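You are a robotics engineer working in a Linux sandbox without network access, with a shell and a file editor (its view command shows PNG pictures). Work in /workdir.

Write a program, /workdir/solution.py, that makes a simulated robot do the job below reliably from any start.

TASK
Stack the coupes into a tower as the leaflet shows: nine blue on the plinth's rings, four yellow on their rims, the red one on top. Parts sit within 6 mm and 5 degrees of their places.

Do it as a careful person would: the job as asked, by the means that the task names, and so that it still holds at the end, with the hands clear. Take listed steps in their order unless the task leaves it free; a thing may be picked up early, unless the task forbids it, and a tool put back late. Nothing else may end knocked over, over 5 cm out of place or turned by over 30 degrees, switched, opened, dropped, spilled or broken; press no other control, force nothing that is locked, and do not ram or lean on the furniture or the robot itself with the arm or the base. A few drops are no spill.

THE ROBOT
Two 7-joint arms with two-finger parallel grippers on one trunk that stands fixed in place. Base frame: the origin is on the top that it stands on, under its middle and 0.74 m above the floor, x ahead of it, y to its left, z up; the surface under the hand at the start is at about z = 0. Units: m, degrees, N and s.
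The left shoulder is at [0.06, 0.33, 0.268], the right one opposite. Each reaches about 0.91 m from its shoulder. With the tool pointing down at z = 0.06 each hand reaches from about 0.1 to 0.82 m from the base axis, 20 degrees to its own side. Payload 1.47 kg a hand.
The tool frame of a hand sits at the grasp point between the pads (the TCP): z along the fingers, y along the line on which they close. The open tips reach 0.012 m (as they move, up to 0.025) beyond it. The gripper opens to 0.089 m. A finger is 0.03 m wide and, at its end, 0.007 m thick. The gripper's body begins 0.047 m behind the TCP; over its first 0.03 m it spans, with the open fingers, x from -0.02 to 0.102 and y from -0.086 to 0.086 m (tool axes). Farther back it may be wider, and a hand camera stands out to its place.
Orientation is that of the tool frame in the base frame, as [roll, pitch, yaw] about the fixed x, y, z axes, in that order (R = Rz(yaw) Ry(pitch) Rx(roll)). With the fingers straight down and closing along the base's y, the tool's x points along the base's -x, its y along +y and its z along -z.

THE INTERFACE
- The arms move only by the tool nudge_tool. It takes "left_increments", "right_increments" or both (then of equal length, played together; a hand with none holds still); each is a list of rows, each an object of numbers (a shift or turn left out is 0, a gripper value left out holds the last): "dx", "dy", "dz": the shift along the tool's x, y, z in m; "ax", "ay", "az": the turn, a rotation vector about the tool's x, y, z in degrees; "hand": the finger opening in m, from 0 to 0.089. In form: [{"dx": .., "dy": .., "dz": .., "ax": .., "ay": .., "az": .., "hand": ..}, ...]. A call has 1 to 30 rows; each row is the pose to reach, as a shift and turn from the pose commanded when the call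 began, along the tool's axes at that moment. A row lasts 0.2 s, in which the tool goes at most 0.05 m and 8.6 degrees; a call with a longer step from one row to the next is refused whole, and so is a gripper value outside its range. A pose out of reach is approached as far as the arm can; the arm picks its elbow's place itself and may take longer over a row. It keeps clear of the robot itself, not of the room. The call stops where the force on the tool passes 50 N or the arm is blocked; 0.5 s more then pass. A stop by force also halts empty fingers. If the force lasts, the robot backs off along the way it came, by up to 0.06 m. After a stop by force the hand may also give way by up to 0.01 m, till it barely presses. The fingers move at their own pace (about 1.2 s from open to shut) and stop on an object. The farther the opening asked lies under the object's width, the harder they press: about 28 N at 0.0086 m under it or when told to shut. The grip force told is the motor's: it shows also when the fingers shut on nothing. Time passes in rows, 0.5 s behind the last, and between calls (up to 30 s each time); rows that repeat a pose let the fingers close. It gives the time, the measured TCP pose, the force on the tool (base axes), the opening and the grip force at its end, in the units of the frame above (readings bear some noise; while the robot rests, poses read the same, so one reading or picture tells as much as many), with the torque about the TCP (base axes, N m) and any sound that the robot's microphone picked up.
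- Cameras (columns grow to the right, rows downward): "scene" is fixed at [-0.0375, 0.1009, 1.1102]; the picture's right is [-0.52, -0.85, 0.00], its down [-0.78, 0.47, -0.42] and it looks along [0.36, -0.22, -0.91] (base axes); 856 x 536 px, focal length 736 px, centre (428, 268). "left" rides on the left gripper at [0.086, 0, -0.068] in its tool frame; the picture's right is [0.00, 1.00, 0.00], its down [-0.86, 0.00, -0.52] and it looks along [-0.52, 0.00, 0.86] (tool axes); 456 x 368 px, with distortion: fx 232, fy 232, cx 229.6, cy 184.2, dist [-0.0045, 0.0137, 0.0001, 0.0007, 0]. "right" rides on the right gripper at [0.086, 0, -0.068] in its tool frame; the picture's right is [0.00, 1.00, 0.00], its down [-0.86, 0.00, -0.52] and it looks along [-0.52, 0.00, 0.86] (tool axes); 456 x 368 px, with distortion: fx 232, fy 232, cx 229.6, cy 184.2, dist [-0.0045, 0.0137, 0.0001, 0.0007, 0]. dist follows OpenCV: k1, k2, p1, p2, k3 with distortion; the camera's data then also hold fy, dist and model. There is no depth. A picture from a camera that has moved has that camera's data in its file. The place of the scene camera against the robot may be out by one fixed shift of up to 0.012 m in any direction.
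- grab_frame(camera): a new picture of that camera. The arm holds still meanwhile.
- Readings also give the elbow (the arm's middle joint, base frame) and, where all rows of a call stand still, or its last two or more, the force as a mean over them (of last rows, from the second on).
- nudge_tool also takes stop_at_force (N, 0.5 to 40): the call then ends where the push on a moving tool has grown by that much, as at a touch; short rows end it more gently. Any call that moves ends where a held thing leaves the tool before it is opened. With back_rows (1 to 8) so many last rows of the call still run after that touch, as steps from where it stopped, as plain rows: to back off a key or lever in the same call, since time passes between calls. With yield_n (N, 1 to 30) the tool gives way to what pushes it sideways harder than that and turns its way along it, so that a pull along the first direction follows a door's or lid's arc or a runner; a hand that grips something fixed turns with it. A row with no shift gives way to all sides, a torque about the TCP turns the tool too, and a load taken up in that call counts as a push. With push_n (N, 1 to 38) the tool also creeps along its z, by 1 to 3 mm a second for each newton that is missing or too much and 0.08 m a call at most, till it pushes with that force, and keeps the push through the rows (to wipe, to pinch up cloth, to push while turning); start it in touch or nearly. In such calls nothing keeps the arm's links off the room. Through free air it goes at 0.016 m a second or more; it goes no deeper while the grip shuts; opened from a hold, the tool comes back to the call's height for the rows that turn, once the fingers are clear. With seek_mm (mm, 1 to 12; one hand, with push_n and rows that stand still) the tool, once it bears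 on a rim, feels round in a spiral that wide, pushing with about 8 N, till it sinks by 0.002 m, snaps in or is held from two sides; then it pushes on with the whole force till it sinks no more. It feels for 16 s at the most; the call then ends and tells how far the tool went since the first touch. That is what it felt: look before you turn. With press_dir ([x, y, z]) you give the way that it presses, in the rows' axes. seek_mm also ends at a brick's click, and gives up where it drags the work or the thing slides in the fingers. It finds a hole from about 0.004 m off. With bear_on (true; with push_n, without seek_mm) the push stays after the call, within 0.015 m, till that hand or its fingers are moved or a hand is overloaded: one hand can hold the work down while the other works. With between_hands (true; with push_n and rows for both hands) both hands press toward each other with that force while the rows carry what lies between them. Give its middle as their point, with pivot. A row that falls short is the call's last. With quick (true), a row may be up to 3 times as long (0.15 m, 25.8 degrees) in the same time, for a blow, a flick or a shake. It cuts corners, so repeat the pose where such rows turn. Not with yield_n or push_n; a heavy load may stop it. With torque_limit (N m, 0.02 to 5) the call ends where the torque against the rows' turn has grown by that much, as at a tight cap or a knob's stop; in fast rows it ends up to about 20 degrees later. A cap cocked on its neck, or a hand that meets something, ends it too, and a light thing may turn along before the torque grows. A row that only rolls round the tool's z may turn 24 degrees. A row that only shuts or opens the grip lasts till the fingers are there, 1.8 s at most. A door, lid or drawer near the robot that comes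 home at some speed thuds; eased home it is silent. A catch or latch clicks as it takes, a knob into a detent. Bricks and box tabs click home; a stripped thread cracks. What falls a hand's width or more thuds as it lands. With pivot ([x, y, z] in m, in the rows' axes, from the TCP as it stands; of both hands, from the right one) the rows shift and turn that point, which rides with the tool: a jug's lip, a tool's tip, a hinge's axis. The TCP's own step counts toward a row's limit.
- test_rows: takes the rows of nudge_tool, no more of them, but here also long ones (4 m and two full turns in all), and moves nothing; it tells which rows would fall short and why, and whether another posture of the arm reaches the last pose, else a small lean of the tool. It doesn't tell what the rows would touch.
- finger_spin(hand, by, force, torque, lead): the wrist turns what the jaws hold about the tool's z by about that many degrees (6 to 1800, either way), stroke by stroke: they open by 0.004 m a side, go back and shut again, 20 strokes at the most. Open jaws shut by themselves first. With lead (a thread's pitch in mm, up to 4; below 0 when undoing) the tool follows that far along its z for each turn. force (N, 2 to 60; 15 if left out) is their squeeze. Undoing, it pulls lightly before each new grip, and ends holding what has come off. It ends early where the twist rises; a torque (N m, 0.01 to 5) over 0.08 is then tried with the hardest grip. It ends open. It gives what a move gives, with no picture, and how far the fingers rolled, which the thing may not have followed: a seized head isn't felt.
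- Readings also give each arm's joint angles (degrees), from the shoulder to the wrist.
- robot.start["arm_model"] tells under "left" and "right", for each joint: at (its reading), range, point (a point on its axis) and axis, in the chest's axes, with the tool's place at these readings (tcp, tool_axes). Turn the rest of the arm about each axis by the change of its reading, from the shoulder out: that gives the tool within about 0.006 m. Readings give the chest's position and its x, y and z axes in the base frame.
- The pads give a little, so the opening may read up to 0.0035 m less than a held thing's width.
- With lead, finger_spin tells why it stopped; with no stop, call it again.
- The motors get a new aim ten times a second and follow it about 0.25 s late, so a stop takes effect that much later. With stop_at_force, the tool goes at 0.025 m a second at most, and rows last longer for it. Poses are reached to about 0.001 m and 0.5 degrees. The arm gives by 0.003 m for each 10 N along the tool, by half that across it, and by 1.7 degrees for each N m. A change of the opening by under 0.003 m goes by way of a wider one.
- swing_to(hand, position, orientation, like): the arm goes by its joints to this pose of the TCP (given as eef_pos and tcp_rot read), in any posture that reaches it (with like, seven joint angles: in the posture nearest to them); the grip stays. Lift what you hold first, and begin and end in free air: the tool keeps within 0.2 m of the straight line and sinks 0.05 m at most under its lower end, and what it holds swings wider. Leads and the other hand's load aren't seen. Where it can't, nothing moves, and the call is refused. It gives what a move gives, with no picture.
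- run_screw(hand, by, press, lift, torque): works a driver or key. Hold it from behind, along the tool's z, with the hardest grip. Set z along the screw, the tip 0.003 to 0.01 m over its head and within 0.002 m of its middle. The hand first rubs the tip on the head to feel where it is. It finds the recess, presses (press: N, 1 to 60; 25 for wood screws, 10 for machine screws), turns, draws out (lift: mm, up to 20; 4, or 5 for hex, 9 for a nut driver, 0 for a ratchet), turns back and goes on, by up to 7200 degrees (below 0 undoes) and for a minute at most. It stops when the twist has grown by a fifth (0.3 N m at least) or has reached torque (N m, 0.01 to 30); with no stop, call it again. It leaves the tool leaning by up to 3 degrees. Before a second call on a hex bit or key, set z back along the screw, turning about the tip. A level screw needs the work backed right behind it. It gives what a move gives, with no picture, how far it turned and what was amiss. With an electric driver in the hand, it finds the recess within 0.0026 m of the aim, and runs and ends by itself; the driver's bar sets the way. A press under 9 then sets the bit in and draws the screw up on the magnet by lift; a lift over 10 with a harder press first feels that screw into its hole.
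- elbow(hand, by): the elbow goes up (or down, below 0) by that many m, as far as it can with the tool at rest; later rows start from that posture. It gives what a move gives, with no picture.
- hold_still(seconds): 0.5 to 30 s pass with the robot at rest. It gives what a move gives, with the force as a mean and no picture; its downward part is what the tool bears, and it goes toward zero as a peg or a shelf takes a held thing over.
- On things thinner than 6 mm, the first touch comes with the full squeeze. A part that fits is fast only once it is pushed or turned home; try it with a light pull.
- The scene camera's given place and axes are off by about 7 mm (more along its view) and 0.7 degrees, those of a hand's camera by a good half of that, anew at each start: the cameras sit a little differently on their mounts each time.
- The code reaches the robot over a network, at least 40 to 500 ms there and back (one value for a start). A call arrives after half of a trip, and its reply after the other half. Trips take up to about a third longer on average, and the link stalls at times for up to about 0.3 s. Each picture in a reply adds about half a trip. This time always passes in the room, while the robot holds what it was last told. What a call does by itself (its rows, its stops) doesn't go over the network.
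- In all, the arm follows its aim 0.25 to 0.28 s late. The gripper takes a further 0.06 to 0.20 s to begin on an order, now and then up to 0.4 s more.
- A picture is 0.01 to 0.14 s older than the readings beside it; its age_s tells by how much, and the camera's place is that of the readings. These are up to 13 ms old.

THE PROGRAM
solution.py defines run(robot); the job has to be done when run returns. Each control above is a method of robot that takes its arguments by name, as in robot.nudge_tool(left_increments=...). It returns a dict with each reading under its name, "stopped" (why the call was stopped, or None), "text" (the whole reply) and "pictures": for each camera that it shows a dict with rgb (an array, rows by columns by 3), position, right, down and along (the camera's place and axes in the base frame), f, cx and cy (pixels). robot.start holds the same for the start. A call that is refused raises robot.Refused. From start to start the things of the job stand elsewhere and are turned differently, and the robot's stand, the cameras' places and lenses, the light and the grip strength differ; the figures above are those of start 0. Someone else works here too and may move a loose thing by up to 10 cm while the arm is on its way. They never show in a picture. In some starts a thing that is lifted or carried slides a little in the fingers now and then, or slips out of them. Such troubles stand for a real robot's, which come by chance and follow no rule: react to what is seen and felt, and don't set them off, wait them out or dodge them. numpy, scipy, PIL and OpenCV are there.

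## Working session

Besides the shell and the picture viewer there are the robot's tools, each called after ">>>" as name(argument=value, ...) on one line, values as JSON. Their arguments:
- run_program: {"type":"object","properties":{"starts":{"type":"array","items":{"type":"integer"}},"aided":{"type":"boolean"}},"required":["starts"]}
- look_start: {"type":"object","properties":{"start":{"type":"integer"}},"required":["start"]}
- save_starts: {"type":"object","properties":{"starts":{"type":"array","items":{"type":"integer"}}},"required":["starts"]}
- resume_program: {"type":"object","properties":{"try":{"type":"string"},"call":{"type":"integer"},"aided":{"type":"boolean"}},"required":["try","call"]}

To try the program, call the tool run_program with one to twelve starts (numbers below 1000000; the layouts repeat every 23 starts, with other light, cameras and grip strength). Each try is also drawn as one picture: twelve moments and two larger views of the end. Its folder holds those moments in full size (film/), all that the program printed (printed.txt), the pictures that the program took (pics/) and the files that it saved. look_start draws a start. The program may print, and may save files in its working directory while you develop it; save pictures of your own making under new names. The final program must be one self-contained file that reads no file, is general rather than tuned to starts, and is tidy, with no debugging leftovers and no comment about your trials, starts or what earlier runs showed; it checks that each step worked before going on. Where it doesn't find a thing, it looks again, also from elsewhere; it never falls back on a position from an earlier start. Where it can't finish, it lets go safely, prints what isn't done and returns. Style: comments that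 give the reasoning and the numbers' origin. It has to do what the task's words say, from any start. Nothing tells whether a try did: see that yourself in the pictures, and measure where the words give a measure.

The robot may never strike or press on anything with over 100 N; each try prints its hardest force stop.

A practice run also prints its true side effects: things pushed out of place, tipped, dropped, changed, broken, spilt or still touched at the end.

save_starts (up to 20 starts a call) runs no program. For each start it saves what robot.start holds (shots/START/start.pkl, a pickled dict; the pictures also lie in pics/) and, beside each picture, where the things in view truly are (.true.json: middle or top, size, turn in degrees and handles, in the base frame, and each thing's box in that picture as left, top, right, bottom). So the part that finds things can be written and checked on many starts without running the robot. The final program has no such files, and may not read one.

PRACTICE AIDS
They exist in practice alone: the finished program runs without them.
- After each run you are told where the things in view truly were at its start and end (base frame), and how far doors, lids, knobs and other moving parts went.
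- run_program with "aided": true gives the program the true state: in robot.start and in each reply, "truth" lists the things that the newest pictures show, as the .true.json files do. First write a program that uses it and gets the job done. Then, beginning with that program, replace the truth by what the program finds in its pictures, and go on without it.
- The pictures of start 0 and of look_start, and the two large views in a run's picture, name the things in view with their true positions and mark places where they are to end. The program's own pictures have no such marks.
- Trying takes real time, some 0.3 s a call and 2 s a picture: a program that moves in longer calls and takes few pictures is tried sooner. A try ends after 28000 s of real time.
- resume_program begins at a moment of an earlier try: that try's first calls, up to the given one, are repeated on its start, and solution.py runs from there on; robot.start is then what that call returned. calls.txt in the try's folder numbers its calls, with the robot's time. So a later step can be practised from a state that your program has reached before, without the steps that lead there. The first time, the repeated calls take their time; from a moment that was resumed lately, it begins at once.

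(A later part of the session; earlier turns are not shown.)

```bash
cd /workdir; ls; ls dev runs; wc -l dev/*.py solution.py; cat dev/mk.sh; cat dev/p1_vision.py
```

```text
dev
pics
runs
shots
solution.py
start0
dev:
c.py
cal.py
col.py
leaf.npy
leaf.py
m0.png
m1.png
m2.png
m3.png
mk.sh
o0.txt
o1.txt
p1_vision.py
p2_arm.py
p3_job.py
prof.py
t1.py
t2.py
t3.py
z.png

runs:
002_start1
004_start0
007_start4
008_start4
009_start4
    25 dev/c.py
    43 dev/cal.py
    28 dev/col.py
    17 dev/leaf.py
   441 dev/p1_vision.py
   198 dev/p2_arm.py
   392 dev/p3_job.py
    45 dev/prof.py
    26 dev/t1.py
    30 dev/t2.py
    12 dev/t3.py
  1031 solution.py
  2288 total
#!/bin/bash
cd /workdir/dev; cat p1_vision.py p2_arm.py p3_job.py $1 > ../solution.py; python3 -c "import sys; sys.path.insert(0,'/workdir'); sys.dont_write_bytecode=True; import solution"; date
"""Stack fourteen coupes into the leaflet's tower: 3 x 3 blue, 2 x 2 yellow, one red.

The plinth's rings calibrate the hand cameras, which then find the coupes. Each coupe is
gripped round its bowl from above, measured in the hand, set down by touch and looked at
again. Lengths are in m, angles in degrees, and places in the base frame.
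"""
import cv2
import numpy as np
from scipy import ndimage
from scipy.optimize import least_squares
from scipy.sparse import coo_matrix
from scipy.sparse.csgraph import dijkstra
from scipy.spatial.transform import Rotation

# ---------------------------------------------------------------- the things' measures

# A coupe as circles (radius, height over its sole), fitted to the edge of its colour in
# calibrated pictures. That edge lies up to 1 mm inside the true one.
HEIGHT, BOWL_RADIUS, FOOT_RADIUS = 0.078, 0.028, 0.024
BOWL = ((0.0278, HEIGHT), (0.0268, 0.064), (0.0250, 0.056), (0.0205, 0.049), (0.0105, 0.041))
FOOT = ((0.0235, 0.0), (0.0233, 0.0025))
STEM = ((0.004, 0.003), (0.004, 0.041))

# The plinth: a square slate with 3 x 3 gold rings, measured in calibrated pictures.
PLINTH_TOP, PLINTH_HALF, PITCH, RING_RADIUS = 0.012, 0.105, 0.062, 0.0256
RINGS = np.array([(i, j) for i in (-1, 0, 1) for j in (-1, 0, 1)], float)

# The leaflet leans back at 60 degrees. Its print, in 2 cm cells from dark (#) to white (.),
# serves to find it: it is an obstacle, and the coupes drawn on it must not count.
LEAFLET_SLOPE, LEAFLET_CELL = 60.0, 0.02
LEAFLET = (
    ".+++++++++...........",
    "...++..++............",
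    "......++.....+.......",
    ".........++......+...",
    "..+#+...+###+...++...",
    ".+####+.+###....+++..",
    ".+###+..+++++..++++..",
    "....+....+++....++...",
    ".....................",
    "..........+....+++++.",
    ".........+++..+#####.",
    "...+.....##++.+#####.",
    "...++...+###+.+#####.",
    "..+++...+###+.+#####.",
    "..........+....+++++.",
)

# Weights of white-balanced R, G, B that sum to zero, so that any grey gives 0, and that
# give 0 or less for the two other colours. Over the pixel's brightness, a coupe gives 0.12
# to 0.4 and the room less than 0.04.
CHROMA = {"blue": (-0.5, -0.5, 1.0), "yellow": (0.0, 1.0, -1.0), "red": (1.0, -1.5, 0.5)}
TINT_NONE, TINT_FULL = 0.04, 0.10


def unit(angle):
    """The horizontal unit vector(s) with this heading."""
    return np.stack([np.cos(np.radians(angle)), np.sin(np.radians(angle))], -1)


def heading(vector):
    return np.degrees(np.arctan2(vector[1], vector[0]))


def wrap(angle):
    return (angle + 180.0) % 360.0 - 180.0


def turned(points, angle):
    """Plane points turned about the origin."""
    return np.asarray(points) @ np.array([unit(angle), unit(angle + 90.0)])


def at_height(points, z):
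    points = np.asarray(points, float)
    return np.concatenate([points, np.full(points.shape[:-1] + (1,), z)], -1)


def circles(profile, count):
    around = unit(np.arange(count) * 360.0 / count)
    return np.concatenate([at_height(radius * around, z) for radius, z in profile])


def disc_kernel(radius, cell):
    reach = int(radius / cell)
    y, x = np.mgrid[-reach:reach + 1, -reach:reach + 1] * cell
    kernel = (np.hypot(x, y) <= radius).astype(np.float32)
    return kernel / kernel.sum()


def table_grid(cell):
    """Points [row, column, xy] over all of the table that the arms can reach."""
    return np.stack(np.meshgrid(np.arange(-0.16, 0.80, cell), np.arange(-0.86, 0.86, cell),
                                indexing="ij"), -1)


# ---------------------------------------------------------------- pictures

def white_of(rgb):
    """A camera's colour cast: the median of its brighter greys, which the table dominates."""
    pixels = rgb.reshape(-1, 3).astype(np.float32)
    top = pixels.max(1)
    greys = pixels[(top - pixels.min(1) < 0.4 * top) & (top < 250)]
    return np.median(greys[greys.sum(1) >= np.percentile(greys.sum(1), 60)], 0)


class View:
    """A white-balanced picture with the geometry of the camera that took it."""

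    def __init__(self, camera, picture, white, mount):
        self.camera = camera
        self.given = (np.array(picture["position"], float),
                      np.array([picture[axis] for axis in ("right", "down", "along")], float))
        self.focal = np.array([picture["f"], picture.get("fy", picture["f"])])
        self.centre = np.array([picture["cx"], picture["cy"]])
        self.dist = np.array(picture.get("dist", np.zeros(5)), float)
        rgb = picture["rgb"].astype(np.float32) / white
        self.grey = rgb.mean(2)
        self.chroma = {colour: rgb @ np.float32(weights) for colour, weights in CHROMA.items()}
        # The 0.25 keeps the grain of black things from counting as colour.
        self.tint = {colour: np.clip((chroma / (3 * self.grey + 0.25) - TINT_NONE)
                                     / (TINT_FULL - TINT_NONE), 0, 1)
                     for colour, chroma in self.chroma.items()}
        self.clear = np.ones(self.grey.shape, np.float32)
        self.remount(mount)

    def remount(self, mount):
        """Correct the given pose by a shift and a rotation vector in the camera's axes."""
        position, axes = self.given
        self.position = position + mount[:3] @ axes
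        self.axes = Rotation.from_rotvec(mount[3:]).as_matrix() @ axes

    def project(self, points):
        q = (points - self.position) @ self.axes.T
        depth = np.maximum(q[..., 2], 1e-3)
        x, y = (np.clip(q[..., i] / depth, -3, 3) for i in (0, 1))
        k1, k2, p1, p2, k3 = self.dist
        r2 = x * x + y * y
        radial = 1 + r2 * (k1 + r2 * (k2 + r2 * k3))
        bent = np.stack([x * radial + 2 * p1 * x * y + p2 * (r2 + 2 * x * x),
                         y * radial + 2 * p2 * x * y + p1 * (r2 + 2 * y * y)], -1)
        return bent * self.focal + self.centre

    def on_plane(self, pixels, z):
        """Where the rays through these pixels meet the level plane at z."""
        flat = cv2.undistortPoints(((pixels - self.centre) / self.focal).reshape(-1, 1, 2),
                                   np.eye(3), self.dist).reshape(-1, 2)
        rays = at_height(flat, 1.0) @ self.axes
        return (self.position + rays * ((z - self.position[2]) / rays[:, 2:]))[:, :2]

    @staticmethod
    def sample(image, pixels):
        return ndimage.map_coordinates(image, [pixels[..., 1], pixels[..., 0]], order=1)

    def silhouette(self, parts):
        """The pixels covered by convex parts, each given by its corner points."""
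        mask = np.zeros(self.grey.shape, np.uint8)
        for part in parts:
            hull = cv2.convexHull(np.round(self.project(part) * 4).astype(np.int32))
            cv2.fillConvexPoly(mask, hull, 1, shift=2)
        return mask > 0

    def hide(self, parts):
        """Nothing is read where these parts stand in the way."""
        self.clear[self.silhouette(parts)] = 0


# ---------------------------------------------------------------- plinth and calibration
# A plinth is [x, y, heading] of its middle ring.

def on_plinth(plinth, cells):
    return plinth[:2] + turned(PITCH * np.asarray(cells), plinth[2])


def search_plinth(view):
    """The best fit of nine bright rings on dark ground in one view: (contrast, plinth)."""
    cell = 0.002
    grid = table_grid(cell)
    grey = view.sample(view.grey, view.project(at_height(grid, PLINTH_TOP)))
    ground = cv2.morphologyEx(grey, cv2.MORPH_OPEN, np.ones((7, 7), np.uint8))
    lines = np.minimum((grey - ground) / (ground + 0.1), 0.5) * (ground < 0.6)
    y, x = np.mgrid[-16:17, -16:17] * cell
    ring = np.exp(-0.5 * ((np.hypot(x, y) - RING_RADIUS) / cell) ** 2)
    inside = np.hypot(x, y) < RING_RADIUS - 0.008
    response = cv2.filter2D(lines, -1, (ring / ring.sum() - inside / inside.sum()).astype(np.float32))
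    best = (0.0, None)
    for angle in range(-45, 45, 2):
        rings = [np.roll(response, -shift, (0, 1))
                 for shift in np.round(turned(RINGS * PITCH, angle) / cell).astype(int)]
        # The weakest ring counts too: six rings alone would also fit one pitch aside.
        score = (np.mean(rings, 0) + np.min(rings, 0)) / 2
        index = np.unravel_index(score.argmax(), score.shape)
        if score[index] > best[0]:
            best = (score[index], np.append(grid[index], angle))
    return best


def ring_pixels(view, plinth, reach):
    """Pixels on the rings' middle lines within reach of where they should be, and their ring."""
    steps = np.linspace(-reach, reach, 41)
    spokes = unit(np.arange(0, 360, 15))[:, None] * (RING_RADIUS + steps)[:, None]
    pixels = view.project(at_height(on_plinth(plinth, RINGS)[:, None, None] + spokes, PLINTH_TOP))
    grey = view.sample(view.grey, pixels)
    ground, peak = np.percentile(grey, 30, -1), grey.max(-1)
    weight = np.maximum(grey - (ground + peak)[..., None] / 2, 0) + 1e-9
    weight /= weight.sum(-1, keepdims=True)
    middle = weight @ steps
    spread = np.sqrt((weight * (steps - middle[..., None]) ** 2).sum(-1))
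    # A ring is one thin line with slate on both sides and no coupe in front.
    good = ((peak > 1.4 * ground + 0.05) & (spread < 0.0011) & (np.abs(middle) < reach - 0.0015)
            & (view.sample(view.clear, pixels).min(-1) > 0.99)
            & (view.sample(np.maximum.reduce(list(view.tint.values())), pixels)[..., [0, -1]].max(-1) < 0.5))
    return (weight[..., None] * pixels).sum(2)[good], np.nonzero(good)[0]


def ring_errors(view, plinth, pixels, rings):
    """How far these pixels lie from their rings, in mm."""
    spokes = view.on_plane(pixels, PLINTH_TOP) - on_plinth(plinth, RINGS)[rings]
    return (np.linalg.norm(spokes, axis=1) - RING_RADIUS) * 1000


def follow_plinth(view, plinth):
    """Refine the plinth's place in one view: (plinth, number of ring points that agree)."""
    agreeing = 0
    for reach in (0.008, 0.005, 0.004):
        found = ring_pixels(view, plinth, reach)
        if len(found[1]) < 20:
            return plinth, 0
        fit = least_squares(lambda p: ring_errors(view, p, *found), plinth,
                            x_scale=(1e-3, 1e-3, 1.0), loss="soft_l1", f_scale=0.4)
        plinth, agreeing = fit.x, int((np.abs(fit.fun) < 1.0).sum())
    return plinth, agreeing


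def calibrate(sightings):
    """Fit the cameras' mounts and the plinth to (view, rough plinth in that view) pairs.

    Turning the wrist between views shows a mount's shift; moving sideways shows its turn.
    Returns the plinth, the mounts by camera and the rings' typical error in mm.
    """
    cameras = sorted({view.camera for view, _ in sightings})
    plinth = sightings[0][1]
    found = [ring_pixels(view, rough, 0.004) for view, rough in sightings]
    # The mounts' stated errors, 4 mm and 0.4 degrees, hold what the views leave open.
    spread = np.tile([0.004] * 3 + [np.radians(0.4)] * 3, len(cameras))

    def errors(values):
        mounts = dict(zip(cameras, values[3:].reshape(-1, 6)))
        parts = [values[3:] / spread]
        for (view, _), points in zip(sightings, found):
            view.remount(mounts[view.camera])
            parts.append(ring_errors(view, values[:3], *points))
        return np.concatenate(parts)

    fit = least_squares(errors, np.append(plinth, np.zeros(len(spread))), loss="soft_l1", f_scale=0.5,
                        x_scale=np.append((1e-3, 1e-3, 0.1), spread / 4))
    typical = np.median(np.abs(errors(fit.x)))
    return fit.x[:3], dict(zip(cameras, fit.x[3:].reshape(-1, 6))), typical


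# ---------------------------------------------------------------- leaflet
# A leaflet is [x, y, heading] of the middle of its lower edge; it leans along the heading.

def leaflet_points(leaflet, across, up):
    flat = np.stack([up * np.cos(np.radians(LEAFLET_SLOPE)), across], -1)
    height = up * np.sin(np.radians(LEAFLET_SLOPE))
    return np.concatenate([leaflet[:2] + turned(flat, leaflet[2]), height[..., None]], -1)


def leaflet_sheet(leaflet, cell, margin=0.0):
    """Points all over the sheet, about a cell apart."""
    half, length = len(LEAFLET[0]) * LEAFLET_CELL / 2 + margin, len(LEAFLET) * LEAFLET_CELL + margin
    across, up = np.meshgrid(np.linspace(-half, half, int(2 * half / cell) + 2),
                             np.linspace(0, length, int(length / cell) + 2))
    return leaflet_points(leaflet, across.ravel(), up.ravel())


def search_leaflet(views):
    """The leaflet whose print correlates best with the views: (correlation, leaflet)."""
    shades = np.array([["#+.".index(mark) for mark in row] for row in LEAFLET], float).ravel()
    row, column = np.indices((len(LEAFLET), len(LEAFLET[0]))).reshape(2, -1)
    across = ((len(LEAFLET[0]) - 1) / 2 - column) * LEAFLET_CELL
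    up = (len(LEAFLET) - row) * LEAFLET_CELL
    blurred = [cv2.GaussianBlur(view.grey, (0, 0), view.focal[0] / 100) for view in views]

    def scores(places, angle):
        points = leaflet_points(np.array([0, 0, angle]), across, up) + at_height(places, 0)[:, None]
        total, count = 0.0, 0.0
        for view, grey in zip(views, blurred):
            pixels = view.project(points)
            weight = view.sample(view.clear, pixels)
            seen = weight.sum(1, keepdims=True) + 1e-6
            a, b = (values - (weight * values).sum(1, keepdims=True) / seen
                    for values in (view.sample(grey, pixels), shades))
            sums = [(weight * product).sum(1) for product in (a * b, a * a, b * b)]
            total = total + seen[:, 0] * sums[0] / np.sqrt(sums[1] * sums[2] + 1e-6)
            count = count + seen[:, 0]
        # A glimpse of a few cells can match anything, so it needs more to score.
        return total / (count + len(shades) / 2)

    best = (0.0, np.array([0.55, 0.0, 0.0]))
    for span, step, angles in (((0.2, 0.5), 0.02, (0,)), ((0.04, 0.04), 0.008, range(-15, 16, 3))):
        offsets = np.meshgrid(*(np.arange(-reach, reach + step / 2, step) for reach in span))
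        places = best[1][:2] + np.stack(offsets, -1).reshape(-1, 2)
        for angle in angles:
            score = scores(places, angle)
            if score.max() > best[0]:
                best = (score.max(), np.append(places[score.argmax()], angle))
    return best


# ---------------------------------------------------------------- coupes

class Coupe:
    """A coupe's colour and pose: the middle of its sole, and axes with z toward its rim."""

    def __init__(self, colour, sole, axes=Rotation.identity()):
        self.colour, self.sole, self.axes = colour, np.array(sole, float), axes

    @property
    def axis(self):
        return self.axes.apply([0, 0, 1.0])

    @property
    def tilt(self):
        return np.degrees(np.arccos(np.clip(self.axis[2], -1, 1)))

    def along(self, height):
        return self.sole + height * self.axis

    def place(self, points):
        return self.sole + self.axes.apply(points)

    def parts(self, count=24):
        return [self.place(circles(profile, count)) for profile in (BOWL, FOOT, STEM)]

    def moved(self, change):
        """Shifted by change[:3], and tipped about its own x and y through its bowl's middle."""
        axes = self.axes * Rotation.from_rotvec([change[3], change[4], 0], degrees=True)
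        pivot = HEIGHT - 0.01
        return Coupe(self.colour, self.along(pivot) + change[:3] - axes.apply([0, 0, pivot]), axes)


OUTWARD = unit(np.arange(0, 360, 7.5))


def outline_edges(view, coupe, reach):
    """Match the model's outline to colour edges up to reach (m) away.

    Returns model points, outward picture normals, the edges' places along the normals and
    their weights, and the number of outline points that are in plain view.
    """
    bowl, foot = circles(BOWL, 96), circles(FOOT, 96)
    pixels = [view.project(coupe.place(part)) for part in (bowl, foot)]
    extents = [part @ OUTWARD.T for part in pixels]
    picks = [extent.argmax(0) for extent in extents]
    points = np.concatenate([bowl[picks[0]], foot[picks[1]]])
    starts = np.concatenate([pixels[0][picks[0]], pixels[1][picks[1]]])
    normals = np.concatenate([OUTWARD, OUTWARD])
    # Where bowl and foot overlap, neither is outline.
    shown = np.concatenate([(extents[i][picks[i]] - extents[1 - i].max(0)).max(1) > 2 for i in (0, 1)])
    shown &= view.sample(view.clear, starts) > 0.99

    span = int(max(2 * reach * view.focal[0] / np.linalg.norm(coupe.along(0.05) - view.position), 4))
    steps = np.arange(-span - 8, span + 9) / 2
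    rays = starts[:, None] + steps[:, None] * normals[:, None]
    tint = view.sample(view.tint[coupe.colour], rays)
    fall = -ndimage.gaussian_filter1d(view.sample(view.chroma[coupe.colour], rays), 1.5, order=1)
    inside = ndimage.maximum_filter1d(tint, 5)[:, 3:-13]
    outside = ndimage.uniform_filter1d(tint, 3)[:, 14:-2]
    clear = ndimage.minimum_filter1d(view.sample(view.clear, rays), 13)[:, 8:-8] > 0.99
    peak = (fall == ndimage.maximum_filter1d(fall, 3))[:, 8:-8]
    edge = fall[:, 8:-8] * (peak & (inside > 0.6) & (outside < 0.4) & clear)
    best = (edge * (1 - 0.5 * np.abs(steps[8:-8]) / steps[-9])).argmax(1)
    index = np.arange(len(best))
    left, top, right = (fall[index, best + 8 + i] for i in (-1, 0, 1))
    good = shown & (edge[index, best] > 0.008)
    fine = (left - right) / np.minimum(2 * (left - 2 * top + right), -1e-9)
    places = (starts * normals).sum(1) + steps[best + 8] + fine / 2
    # Rim and foot have crisp edges; reflections wash the colour out of the bowl's flank.
    weights = np.where((points[:, 2] < 0.01) | (points[:, 2] > HEIGHT - 0.001), 1.0, 0.25)
    return points[good], normals[good], places[good], weights[good], int(shown.sum())


def fit_coupe(views, coupe, freedom, reaches=(0.008, 0.004, 0.002)):
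    """Fit a coupe's outline in the views: (coupe, share of its visible outline that agrees).

    freedom holds, row by row, the changes (as Coupe.moved takes them) that are to be expected.
    """
    freedom = np.asarray(freedom, float)
    amounts, share = np.zeros(len(freedom)), 0.0
    for reach in reaches:
        edges = [outline_edges(view, coupe.moved(amounts @ freedom), reach) for view in views]
        weights = np.concatenate([edge[3] for edge in edges])
        if len(weights) < 10:
            return coupe, 0.0

        def errors(values):
            trial = coupe.moved(values @ freedom)
            gaps = [(view.project(trial.place(points)) * normals).sum(1) - places
                    for view, (points, normals, places, _, _) in zip(views, edges) if len(points)]
            return np.append(np.concatenate(gaps) * weights, 0.5 * values)

        fit = least_squares(errors, amounts, loss="soft_l1", f_scale=0.3, xtol=1e-3, ftol=1e-3)
        amounts = fit.x
        share = (np.abs(fit.fun[:len(weights)]) < 0.8).sum() / max(sum(edge[4] for edge in edges), 30)
    return coupe.moved(amounts @ freedom), share


STANDING = ((0.02, 0, 0, 0, 0), (0, 0.02, 0, 0, 0))


def coverage(view, coupe):
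    """(share of the coupe's visible silhouette that has its colour, share that is visible)."""
    pixels = view.project(coupe.place(circles(((0.02, 0.072), (0.011, 0.06), (0.017, 0.002)), 16)))
    clear = view.sample(view.clear, pixels)
    return (view.sample(view.tint[coupe.colour], pixels) * clear).sum() / max(clear.sum(), 1), clear.mean()


def standing_coupes(view, z=0.0):
    """All coupes in a view that stand at height z, each with its share of agreeing outline.

    Seen from anywhere, such a coupe's colour covers a disc at the rim's height and one at
    the foot's, one right over the other.
    """
    cell = 0.004
    grid = table_grid(cell)
    levels = [(view.project(at_height(grid, z + height)), disc_kernel(radius, cell))
              for radius, height in ((0.026, 0.074), (0.022, 0.002))]
    found = []
    for colour, tint in view.tint.items():
        score = np.minimum(*(cv2.filter2D(view.sample(tint * view.clear, pixels), -1, kernel)
                             for pixels, kernel in levels))
        for _ in range(30):
            index = np.unravel_index(score.argmax(), score.shape)
            if score[index] < 0.6:
                break
            coupe, share = fit_coupe([view], Coupe(colour, at_height(grid[index], z)), STANDING)
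            score[np.linalg.norm(grid - grid[index], axis=-1) < 0.03] = 0
            found.append((coupe, share))
    return found
```

```bash
cd /workdir; cat dev/p2_arm.py
```

```text
# ---------------------------------------------------------------- the hand's shape
# A tool pose is [x, y, z, roll, pitch, yaw] as the robot reads it, with roll near 180 and the
# yaw (the heading of the camera's side) not wrapped.

WIDE, AJAR, SHUT = 0.080, 0.066, 0.040   # to come over a bowl, to let go, to grip with full force


def axes_of(pose):
    return Rotation.from_euler("xyz", pose[3:], degrees=True)


def tip_reach(gap):
    """The tips swing on an arc: 0.012 beyond the TCP when open, 0.025 when shut."""
    return 0.012 + 0.013 * np.sqrt(max(1 - (gap / 0.089) ** 2, 0))


def hand_boxes(gap):
    """[box, (low, high), xyz] in tool axes: fingers, their links, housing, camera and wrist."""
    pad, tip = gap / 2, tip_reach(gap)
    return np.array([
        [(-0.015, pad, tip - 0.042), (0.015, pad + 0.012, tip)],
        [(-0.015, -pad - 0.012, tip - 0.042), (0.015, -pad, tip)],
        [(-0.020, pad, -0.09), (0.020, pad + 0.042, tip - 0.042)],
        [(-0.020, -pad - 0.042, -0.09), (0.020, -pad, tip - 0.042)],
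        [(-0.020, -0.040, -0.09), (0.020, 0.040, -0.047)],
        [(-0.040, -0.065, -0.15), (0.040, 0.065, -0.077)],
        [(0.040, -0.022, -0.15), (0.104, 0.022, -0.047)],
        [(-0.055, -0.055, -0.32), (0.055, 0.055, -0.15)]])


def box_corners(pose, boxes):
    picks = np.indices((2, 2, 2)).reshape(3, -1).T
    return [pose[:3] + axes_of(pose).apply(box[picks, np.arange(3)]) for box in boxes]


def clearance(pose, gap, points):
    """The least distance between the hand and these points, up to 0.1."""
    local = axes_of(pose).apply(points - pose[:3], inverse=True)
    local = local[(np.abs(local[:, :2]) < 0.2).all(1) & (local[:, 2] < 0.12)][:, None]
    boxes = hand_boxes(gap)
    outside = np.maximum(np.maximum(boxes[:, 0] - local, local - boxes[:, 1]), 0)
    return np.sqrt((outside ** 2).sum(-1).min(initial=0.01))


def shell(coupe):
    """Points all over a coupe, no more than 8 mm apart."""
    bowl = [(BOWL_RADIUS, z) for z in (HEIGHT, 0.071, 0.064)] + [(0.026, 0.056), (0.022, 0.049), (0.012, 0.041)]
    return coupe.place(np.concatenate([circles(bowl + [(FOOT_RADIUS, 0.002)], 36),
                                       circles([(0.004, z) for z in np.arange(0.006, 0.04, 0.008)], 3)]))


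# ---------------------------------------------------------------- moving an arm

class Trouble(Exception):
    """A step did not work as meant, and the scene must be looked at again."""


class Arm:
    """One arm: its commanded pose, its latest readings and its moves."""

    def __init__(self, robot, side):
        self.robot, self.side, self.reading = robot, side, robot.start
        self.base = np.array(robot.start["arm_model"][side]["point"][0][:2])
        self.outward = np.sign(self.base[1])
        # The last joint reads about the tool's yaw less the arm's own heading (the right
        # arm is mirrored), which tells on what side of its end stop the wrist is.
        place = self.read("eef_pos")
        self.pose = self.pose_at(place, self.outward * self.read("joint angles")[6])
        self.pose = self.measured()

    def read(self, name):
        return self.reading[f"{self.side}_{name}"]

    def measured(self):
        pose = np.concatenate([self.read("eef_pos"), self.read("tcp_rot")])
        pose[3:] = self.pose[3:] + wrap(pose[3:] - self.pose[3:])
        return pose

    def pose_at(self, place, twist=0.0, pitch=0.0):
        """The tool pointing down at a place. With no twist the camera is on the far side."""
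        return np.array([*place, 180.0, pitch, heading(np.subtract(place[:2], self.base)) + twist])

    def twist(self, pose):
        return pose[5] - heading(pose[:2] - self.base)

    def rows(self, poses):
        back = axes_of(self.pose).inv()
        return [dict(zip(("dx", "dy", "dz", "ax", "ay", "az"),
                         back.apply(pose[:3] - self.pose[:3]).tolist()
                         + (back * axes_of(pose)).as_rotvec(degrees=True).tolist())) for pose in poses]

    def can_follow(self, poses):
        """Ask the robot whether the arm gets through these poses, clear of the robot itself."""
        poses = np.vstack([self.pose, poses])
        along = np.append(0, np.cumsum(row_lengths(poses, 0.04)))
        marks = np.linspace(0, along[-1], 27)[1:]
        sparse = np.stack([np.interp(marks, along, column) for column in poses.T], 1)
        try:
            reply = self.robot.test_rows(**{f"{self.side}_increments": self.rows(sparse)})
        except self.robot.Refused:
            return False
        return "every row is in reach" in reply["text"]

    def send(self, poses, gap=None, **options):
        """Run one call through these poses; returns why it stopped early, or None."""
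        rows = self.rows(poses)
        if gap is not None:
            rows[0]["hand"] = gap
        self.reading = self.robot.nudge_tool(**{f"{self.side}_increments": rows}, **options)
        self.pose = np.array(poses[-1])
        error = self.measured() - self.pose
        short = np.abs(error[:3]).max() > 0.006 or np.abs(error[3:]).max() > 2
        stopped = self.reading["stopped"] or ("it fell short" if short else None)
        # Rows count from the commanded pose, which only the noisy readings tell: trust them
        # fully after a stop, otherwise just enough to keep from drifting.
        self.pose += error * (1.0 if stopped else 0.2)
        return stopped

    def move(self, *legs, step=0.04, gap=None):
        """Go along each leg (a pose or a run of poses), easing to rest between legs."""
        calls, start = [[]], self.pose
        for leg in legs:
            poses = eased(np.vstack([start, leg]), step)
            start = poses[-1]
            if len(calls[-1]) + len(poses) > 30 >= len(poses):
                calls.append([])
            for pose in poses:
                if len(calls[-1]) == 30:
                    calls.append([])
                calls[-1].append(pose)
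        for poses in calls:
            stopped = self.send(poses, gap)
            gap = None
            if stopped:
                raise Trouble(f"the {self.side} arm stopped: {stopped}")

    def feel_to(self, pose, force, fine=0.0):
        """Go straight to a pose unless something is touched; the last `fine` m go at 5 mm/s."""
        length = np.linalg.norm(pose[:3] - self.pose[:3])
        fine = min(fine, length)
        marks = np.append(np.linspace(0, length - fine, int((length - fine) / 0.0045) + 2)[1:],
                          np.linspace(length - fine, length, int(fine / 0.001) + 1)[1:])
        poses = [self.pose + (pose - self.pose) * mark / max(length, 1e-9) for mark in marks]
        return any(self.send(poses[i:i + 30], stop_at_force=force) for i in range(0, len(poses), 30))

    def set_gap(self, gap):
        self.send([self.pose], gap)
        return self.read("finger_gap")


def row_lengths(poses, step):
    """How many rows each stretch needs; a row may go 0.05 m and turn 8.6 degrees."""
    change = np.diff(poses, axis=0)
    return np.maximum(np.linalg.norm(change[:, :3], axis=1) / step, np.abs(change[:, 3:]).sum(1) / 8.3) + 1e-6


def eased(poses, step):
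    """Row poses along a path, with gentler first and last rows so that the arm settles."""
    along = np.append(0, np.cumsum(row_lengths(poses, step)))
    speeds = np.ones(int(np.ceil(along[-1] + 1.6)))
    speeds[0] *= 0.5
    speeds[-2:] *= (0.65, 0.25)
    marks = np.cumsum(speeds) / speeds.sum() * along[-1]
    return np.stack([np.interp(marks, along, column) for column in poses.T], 1)


def raised(pose, by):
    return pose + (0, 0, by, 0, 0, 0)


def route(start, goal, keep_off):
    """A smooth way over the table that shuns (points, radius, weight) zones where it can."""
    cell = 0.015
    grid = table_grid(cell)
    cost = np.ones(grid.shape[:2])
    for points, radius, weight in keep_off:
        if len(points):
            distance = np.linalg.norm(grid[:, :, None] - np.asarray(points)[:, :2], axis=-1).min(-1)
            cost += weight * np.maximum(1 - distance / radius, 0)
    node = np.arange(cost.size).reshape(cost.shape)
    here = node[2:-2, 2:-2].ravel()
    hops = [(i, j) for i in range(-2, 3) for j in range(-2, 3) if np.gcd(i, j) == 1]
    there = np.concatenate([here + i * cost.shape[1] + j for i, j in hops])
    lengths = np.repeat([np.hypot(*hop) for hop in hops], len(here))
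    here = np.tile(here, len(hops))
    graph = coo_matrix((lengths * (cost.flat[here] + cost.flat[there]), (here, there)), (cost.size,) * 2)
    first, last = (np.linalg.norm(grid[2:-2, 2:-2] - end[:2], axis=-1).argmin() for end in (start, goal))
    first, last = node[2:-2, 2:-2].flat[first], node[2:-2, 2:-2].flat[last]
    before = dijkstra(graph.tocsr(), indices=first, return_predecessors=True)[1]
    nodes = [last]
    while nodes[-1] != first:
        nodes.append(before[nodes[-1]])
    way = np.vstack([start[:2], grid.reshape(-1, 2)[nodes[-2:0:-1]], goal[:2]])
    for _ in range(4):
        way[1:-1] = (way[:-2] + 2 * way[1:-1] + way[2:]) / 4
    return way
```

```bash
cd /workdir; cat dev/p3_job.py
```

```text
# ---------------------------------------------------------------- the job

COUNTS = {"blue": 9, "yellow": 4, "red": 1}
GRIP_HEIGHT = HEIGHT - 0.006   # of the TCP over the sole: the pads cover the bowl's straight wall
OVER = 0.025                   # room under a travelling hand or foot; a coupe may slide down a little
MAX_TWIST = 140                # the wrist ends at 175 degrees, and near that the elbow swings wide
POLE = np.zeros(2)             # the robot's camera pole stands on the base frame's origin


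class Slot:
    """A place in the tower. Lower ranks are filled first."""

    def __init__(self, colour, level, cell, rank):
        self.colour, self.cell, self.rank = colour, np.array(cell, float), (level, rank)
        self.z = PLINTH_TOP + level * HEIGHT
        self.coupe = None

    def __str__(self):
        return f"{self.colour} at {self.cell.tolist()}"


def tower_slots():
    """Bowls stand 6 mm apart, too close for a finger. Building each layer from the inside out
    leaves every coupe two free opposite sides, at worst along a diagonal."""
    around = ((0.5, 0.5), (0.5, -0.5), (-0.5, -0.5), (-0.5, 0.5))
    return ([Slot("blue", 0, cell, np.abs(cell).sum()) for cell in RINGS]
            + [Slot("yellow", 1, cell, rank) for rank, cell in enumerate(around)]
            + [Slot("red", 2, (0, 0), 0)])


def grip_pose(arm, sole, twist, shift):
    """The tool round a standing coupe, with the pads shifted along their width."""
    pose = arm.pose_at(sole + (0, 0, GRIP_HEIGHT), twist)
    pose[:2] += shift * unit(pose[5])
    return pose


def carried(coupe, start, goal):
    """Where a coupe in the hand gets to when the tool goes from one pose to another."""
    turn = axes_of(goal) * axes_of(start).inv()
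    return Coupe(coupe.colour, goal[:3] + turn.apply(coupe.sole - start[:3]), turn * coupe.axes)


def upright_at(pose, coupe, sole):
    """The tool pose that stands the coupe, held as it is at `pose`, upright on `sole`."""
    turn = Rotation.align_vectors([0, 0, 1.0], coupe.axis)[0]
    angles = (turn * axes_of(pose)).as_euler("xyz", degrees=True)
    return np.concatenate([sole + turn.apply(pose[:3] - coupe.sole), pose[3:] + wrap(angles - pose[3:])])


class Job:
    def __init__(self, robot):
        self.robot = robot
        self.arms = [Arm(robot, "left"), Arm(robot, "right")]
        pictures = robot.start["pictures"]
        self.white = {camera: white_of(picture["rgb"]) for camera, picture in pictures.items()}
        self.mounts = {camera: np.zeros(6) for camera in pictures}
        self.first_views = [self.view(arm, pictures) for arm in (None, *self.arms)]
        self.plinth = self.leaflet = self.active = None
        self.slots = tower_slots()
        self.loose = []

    # ------------------------------------------------------------ looking

    def view(self, arm, pictures):
        camera = arm.side if arm else "scene"
        view = View(camera, pictures[camera], self.white[camera], self.mounts[camera])
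        if arm:
            view.hide(box_corners(arm.pose, hand_boxes(arm.read("finger_gap"))[:2]))
            # The finger links and the housing fill the picture's lower edge.
            view.clear[int(0.82 * len(view.clear)):] = 0
        return view

    def look(self, arm=None):
        """A new view from this arm's hand, or from the scene camera."""
        return self.view(arm, self.robot.grab_frame(camera=arm.side if arm else "scene")["pictures"])

    def placed(self):
        return [slot.coupe for slot in self.slots if slot.coupe]

    def sole_of(self, slot):
        return at_height(on_plinth(self.plinth, slot.cell), slot.z)

    def note_coupes(self, view):
        """Bring the list of coupes that stand on the table up to date with a view."""
        for coupe in list(self.loose):
            coloured, visible = coverage(view, coupe)
            if view.camera != "scene" and visible > 0.9 and coloured < 0.3:
                self.loose.remove(coupe)
        for coupe, share in standing_coupes(view):
            on_slate = np.abs(turned(coupe.sole[:2] - self.plinth[:2], -self.plinth[2])).max() < PLINTH_HALF
            behind = turned(coupe.sole[:2] - self.leaflet[:2], -self.leaflet[2])
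            if share < 0.55 or on_slate or (behind[0] > -0.02 and abs(behind[1]) < 0.22):
                continue
            known = [other for other in self.loose if np.linalg.norm(other.sole - coupe.sole) < 0.045]
            if known and view.camera == "scene":
                continue
            self.loose = [other for other in self.loose if other not in known] + [coupe]

    def missing(self):
        seen = [coupe.colour for coupe in self.loose + self.placed()]
        return [colour for colour, count in COUNTS.items() if seen.count(colour) < count]

    def find_plinth(self):
        """The plinth's rough place, from the views at hand or else from over the table."""
        score, plinth = max((search_plinth(view) for view in self.first_views), key=lambda hit: hit[0])
        for arm, x in ((arm, x) for x in (0.30, 0.44) for arm in self.arms):
            # With all nine rings in view the contrast is 0.25 or more, with six under 0.15.
            if score > 0.2:
                break
            self.go(arm, arm.pose_at((x, 0.08 * arm.outward, 0.34)))
            score, plinth = search_plinth(self.look(arm))
        if score <= 0.2:
            raise Trouble("the plinth was not found")
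        return plinth

    def survey(self):
        """Find the plinth, calibrate the cameras on its rings, then find leaflet and coupes."""
        views = list(self.first_views)
        self.leaflet = search_leaflet(views)[1]
        for arm in self.arms:
            arm.move(raised(arm.pose, max(0.34 - arm.pose[2], 0)))
        self.plinth = np.zeros(3)
        self.plinth = self.find_plinth()
        for arm in self.arms[::-1]:
            views.append(self.park(arm))
        sightings = []
        for arm in self.arms:
            for twist, aside in ((-100, 0.07), (0, -0.04), (100, 0.07)):
                self.go(arm, arm.pose_at(at_height(self.plinth[:2] + (0.01, -aside * arm.outward), 0.22), twist))
                views.append(self.look(arm))
                contrast, rough = search_plinth(views[-1])
                rough, agreeing = follow_plinth(views[-1], rough if contrast > 0.2 else self.plinth)
                print("cal", arm.side, round(contrast, 2), agreeing, rough)
                if agreeing > 60:
                    sightings.append((views[-1], rough))
                    self.plinth = rough
        contrast, rough = search_plinth(views[0])
        if contrast > 0.2:
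            sightings.append((views[0], follow_plinth(views[0], rough)[0]))
        self.plinth, mounts, error = calibrate(sightings)
        self.mounts.update(mounts)
        for view in views:
            view.remount(self.mounts[view.camera])
        match, self.leaflet = search_leaflet(views)
        for view in views:
            self.note_coupes(view)
        print(f"plinth at {self.plinth.round(4)}, rings fit to {error:.2f} mm; leaflet at {self.leaflet.round(3)}, {match:.2f}")

    def search(self):
        """Look from the scene camera and then all round each arm till no coupe is missing."""
        self.note_coupes(self.look())
        for x, aside, twist in ((0.36, 0.42, 0), (0.45, 0.30, 130), (0.45, 0.30, -130), (0.22, 0.12, 0),
                                (0.24, 0.44, 60), (0.24, 0.44, -60), (0.54, 0.40, 0), (0.48, 0.05, 0)):
            for arm in sorted(self.arms, key=lambda arm: arm is not self.active):
                if not self.missing():
                    return
                pose = arm.pose_at((x, self.plinth[1] + aside * arm.outward, 0.34), twist)
                if np.linalg.norm(pose[:2] - arm.base) > 0.25:
                    self.go(arm, pose)
                    self.note_coupes(self.look(arm))

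    # ------------------------------------------------------------ getting about

    def obstacles(self, but=None):
        coupes = [shell(coupe) for coupe in self.loose + self.placed() if coupe is not but]
        return np.concatenate(coupes + [leaflet_sheet(self.leaflet, 0.012, margin=0.01)])

    def way(self, arm, start, goal, under, holding=None):
        """Legs from one pose to another: up, across at a safe height, down.

        `under` is how far the hand or its load reaches below the TCP.
        """
        other = next(each for each in self.arms if each is not arm)
        coupes = [coupe for coupe in self.loose + self.placed() if coupe is not holding]
        sheet = leaflet_sheet(self.leaflet, 0.04)
        z = max(start[2], goal[2], PLINTH_TOP + HEIGHT + OVER + under)
        tall = [coupe.sole for coupe in coupes if coupe.sole[2] + HEIGHT + 0.01 > z - under]
        # The arm can't fold closer than about 0.17 to its base, and the hand sweeps 0.11 round.
        zones = [([arm.base], 0.27, 60), ([POLE, other.base], 0.22, 60), ([other.pose], 0.33, 60),
                 (sheet[sheet[:, 2] > z - under - OVER], 0.08, 200), (sheet[sheet[:, 2] > z], 0.14, 200),
                 (tall, 0.15, 200)]
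        if holding:
            # Should it slip, it had better not land on another coupe.
            zones += [([coupe.sole for coupe in self.loose if coupe is not holding], 0.09, 4),
                      ([coupe.sole for coupe in self.placed() if coupe is not holding], 0.11, 10)]
        places = route(start, goal, zones)
        share = np.append(0, np.cumsum(np.linalg.norm(np.diff(places, axis=0), axis=1) + 1e-9))
        share /= share[-1]
        across = start + share[:, None] * (goal - start)
        across[:, :3] = at_height(places, z)
        # The wrist's own twist changes evenly, so it never passes its end stop.
        across[:, 5] = heading((places - arm.base).T) + arm.twist(start) + share * (arm.twist(goal) - arm.twist(start))
        return ([across[0]] if z - start[2] > 0.002 else []) + [across] + ([goal] if z - goal[2] > 0.002 else [])

    def rest_pose(self, arm):
        # The table, walled at both ends, reaches 0.6 to each side of the plinth.
        return arm.pose_at((0.38, self.plinth[1] + 0.42 * arm.outward, 0.34))

    def park(self, arm):
        """Take an arm out of the other's way; returns its view from there."""
        arm.move(*self.way(arm, arm.pose, self.rest_pose(arm), 0.025), step=0.048)
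        if self.active is arm:
            self.active = None
        return self.look(arm)

    def engage(self, arm):
        """Give an arm the middle of the table."""
        if self.active not in (None, arm):
            self.park(self.active)
        self.active = arm

    def go(self, arm, pose, gap=None):
        """Take the empty hand to a pose."""
        self.engage(arm)
        arm.move(*self.way(arm, arm.pose, pose, 0.025), step=0.048, gap=gap)

    # ------------------------------------------------------------ choosing

    def grips(self, arm, sole, gap, shifts, points):
        """(cost, twist, shift) of all grips round a sole that keep the hand off these points."""
        points = points[np.linalg.norm(points[:, :2] - sole[:2], axis=1) < 0.25]
        # Twists count from the plinth's edges, so that its diagonals are among them.
        first = (self.plinth[2] - heading(sole[:2] - arm.base)) % 15
        options = []
        for twist in np.arange(first - 150, MAX_TWIST, 15):
            for shift in shifts:
                room = clearance(grip_pose(arm, sole, twist, shift), gap, points)
                if room > 0.003 and abs(twist) < MAX_TWIST:
                    options.append((0.02 / min(room, 0.02) + abs(shift) * 50 + (twist / 150) ** 4, twist, shift))
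        return sorted(options)

    def away_from_neighbours(self, slot):
        """The direction in which a coupe can leave a slot."""
        steps = [slot.cell - other.cell for other in self.slots if other.coupe and other.z == slot.z]
        away = sum((step for step in steps if 0 < np.linalg.norm(step) < 1.5), 0.2 * slot.cell)
        return turned(away / np.linalg.norm(away), self.plinth[2]) if away.any() else np.zeros(2)

    def entry(self, slot, coupe):
        """Where a coupe's sole waits, to be measured, before it goes into a slot."""
        sole, away = self.sole_of(slot), self.away_from_neighbours(slot)
        if slot.z == PLINTH_TOP:
            return at_height(sole[:2] + 0.012 * away, slot.z + HEIGHT + OVER)
        # Upper coupes come in from the side, so they never hang high over the others.
        if not away.any():
            away = unit(heading(coupe.sole - sole))
        return at_height(sole[:2] + 0.09 * away, slot.z + OVER)

    def plans(self, slots):
        """Ways to fill one of these slots, best first: (arm, coupe, slot, pick, entry pose)."""
        pairs = []
        for coupe in self.loose:
            for arm in self.arms:
                reach = np.linalg.norm(coupe.sole[:2] - arm.base)
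                if coupe.colour == slots[0].colour and 0.12 < reach < 0.72:
                    cost = (np.linalg.norm(coupe.sole[:2] - self.plinth[:2]) + 0.5 * (arm is not self.active)
                            + 8 * max(-arm.outward * coupe.sole[1], 0) + 15 * max(0.24 - reach, 0))
                    pairs.append((cost, arm, coupe))
        for _, arm, coupe in sorted(pairs, key=lambda pair: pair[0]):
            self.engage(arm)
            points = self.obstacles(but=coupe)
            options = []
            picks = self.grips(arm, coupe.sole, WIDE, (0.0, 0.005, -0.005), points)
            for slot in slots:
                entry = self.entry(slot, coupe)
                for cost, twist, shift in self.grips(arm, self.sole_of(slot), AJAR, (0.0, 0.005, -0.005), points):
                    put = grip_pose(arm, self.sole_of(slot), twist, shift)
                    # From the outer side the camera sees the foot meet its place.
                    cost += 0.5 * (1 - unit(put[5]) @ self.away_from_neighbours(slot)) + 4 * np.linalg.norm(entry - coupe.sole)
                    put[:3] += entry - self.sole_of(slot)
                    options += [(cost + pick_cost + (abs(pick_twist - twist) + abs(pick_twist - arm.twist(arm.pose))) / 200,
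                                 slot, grip_pose(arm, coupe.sole, pick_twist, shift), put)
                                for pick_cost, pick_twist, pick_shift in picks if pick_shift == shift]
            tried = []
            for _, slot, pick, put in sorted(options, key=lambda option: option[0]):
                if len(tried) < 8 and all(abs(pick[5] - a) > 25 or abs(put[5] - b) > 50 for a, b in tried):
                    tried.append((pick[5], put[5]))
                    yield arm, coupe, slot, pick, put

    def choose(self, slots):
        for arm, coupe, slot, pick, put in self.plans(slots):
            down = put + np.append(self.sole_of(slot) - self.entry(slot, coupe), (0, 0, 0))
            legs = self.way(arm, arm.pose, pick, 0.025) + self.way(arm, pick, put, GRIP_HEIGHT, coupe) + [down]
            if arm.can_follow(np.vstack(legs)):
                return arm, coupe, slot, pick, put
            print("no", arm.side, coupe.sole.round(3), round(arm.twist(pick)), round(arm.twist(put)))
        return None

    # ------------------------------------------------------------ handling a coupe

    def pick(self, arm, coupe, pose):
        """Grip a standing coupe after a last look at it; returns it as it is in the hand."""
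        # The tips wait 15 mm over the rim.
        hover = HEIGHT + 0.015 + tip_reach(WIDE) - GRIP_HEIGHT
        self.go(arm, raised(pose, hover), gap=WIDE)
        view = self.look(arm)
        self.note_coupes(view)
        seen, share = fit_coupe([view], coupe, STANDING, reaches=(0.014, 0.008, 0.004, 0.002))
        if share < 0.5:
            self.loose = [other for other in self.loose if np.linalg.norm(other.sole - coupe.sole) > 0.005]
            raise Trouble(f"no {coupe.colour} coupe stands at {coupe.sole.round(3)}")
        pose = pose + np.append(seen.sole - coupe.sole, (0, 0, 0))
        if np.linalg.norm(pose[:2] - arm.pose[:2]) > 0.003:
            arm.move(raised(pose, hover))
        if arm.feel_to(pose, force=4):
            arm.move(raised(arm.pose, hover))
            raise Trouble("the fingers met something on their way down")
        gap = arm.set_gap(SHUT)
        print("pick", coupe.colour, seen.sole.round(4), round(share, 2), "gap", gap, arm.read("grip_force"))
        if abs(gap - 2 * BOWL_RADIUS) > 0.005:
            arm.set_gap(WIDE)
            arm.move(raised(arm.pose, hover))
            raise Trouble("the fingers did not close on a bowl")
        self.loose = [other for other in self.loose if np.linalg.norm(other.sole - seen.sole) > 0.03]
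        return seen

    def measure_held(self, arm, view, guess, resting=False):
        """The held coupe's pose. Between the pads it can slide and swing, but hardly go sideways."""
        along, across, down = axes_of(arm.pose).as_matrix().T
        swing = guess.axes.apply(across, inverse=True)[:2]
        freedom = [(*along * 0.005, 0, 0), (*across * 0.002, 0, 0), (*down * (0.0005 if resting else 0.008), 0, 0),
                   (0, 0, 0, *swing * 8), (0, 0, 0, -swing[1] * 0.5, swing[0] * 0.5)]
        return fit_coupe([view], guess, freedom, reaches=(0.012, 0.006, 0.003, 0.002))

    def put(self, arm, held, slot):
        """Bring the held coupe from the slot's entry into the slot and let go."""
        view = self.look(arm)
        guess = held
        held, share = self.measure_held(arm, view, held)
        plinth, agreeing = follow_plinth(view, self.plinth)
        print("  held", ((held.sole - guess.sole) * 1000).round(1), "tilt %.1f" % held.tilt, round(share, 2), "plinth", agreeing, ((plinth - self.plinth) * (1000, 1000, 1)).round(1))
        sole, away = self.sole_of(slot), at_height(self.away_from_neighbours(slot), 0)
        start = arm.pose
        goal = upright_at(start, held, sole)
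        if slot.z == PLINTH_TOP:
            arm.move(raised(goal, 0.014) + np.append(0.004 * away, (0, 0, 0)), step=0.03)
        else:
            arm.move(raised(upright_at(start, held, at_height(held.sole[:2], slot.z)), 0.012), raised(goal, 0.012), step=0.02)
        for attempt in range(3):
            arm.feel_to(raised(goal, 0.006), force=3)
            touched = arm.feel_to(raised(goal, -0.006), force=2, fine=0.01)
            guess = carried(held, start, arm.pose)
            height = guess.sole[2] - slot.z
            guess.sole[2] = slot.z
            held, share = self.measure_held(arm, self.look(arm), guess, resting=True)
            start = arm.pose
            print("  down", touched, "%.1f" % (height * 1000), ((held.sole - sole) * 1000).round(1), "tilt %.1f" % held.tilt, round(share, 2), arm.read("wrist_force"))
            if share < 0.3 or (np.linalg.norm(held.sole[:2] - sole[:2]) < 0.0018 and held.tilt < 3):
                break
            goal = upright_at(start, held, sole)
            arm.move(raised(arm.pose, 0.005), raised(goal, 0.007))
        arm.set_gap(AJAR)
        arm.move(raised(arm.pose, 0.045), step=0.025)
        seen, share = fit_coupe([self.look(arm)], Coupe(slot.colour, sole), STANDING)
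        slot.coupe = seen
        print(f"{slot}: off by {((seen.sole - sole) * 1000).round(1)} mm", round(share, 2), arm.side, arm.reading["t"])

    def build(self):
        self.survey()
        self.search()
        print("missing", self.missing(), len(self.loose))
        for _ in range(30):
            open_slots = [slot for slot in self.slots if not slot.coupe]
            if not open_slots:
                break
            rank = min(slot.rank for slot in open_slots)
            choice = self.choose([slot for slot in open_slots if slot.rank == rank])
            if not choice:
                print("no plan")
                break
            arm, coupe, slot, pick, put = choice
            try:
                held = self.pick(arm, coupe, pick)
                start = arm.pose
                arm.move(*self.way(arm, start, put, GRIP_HEIGHT, held))
                self.put(arm, carried(held, start, arm.pose), slot)
            except Trouble as trouble:
                print("TROUBLE", trouble, arm.reading["text"])
                arm.set_gap(WIDE)
                self.robot.hold_still(seconds=2)
                self.look()
                arm.move(raised(arm.pose, max(0.3 - arm.pose[2], 0)))
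                self.note_coupes(self.look(arm))
                self.search()
        if self.active:
            self.park(self.active)


def run(robot):
    Job(robot).build()
```

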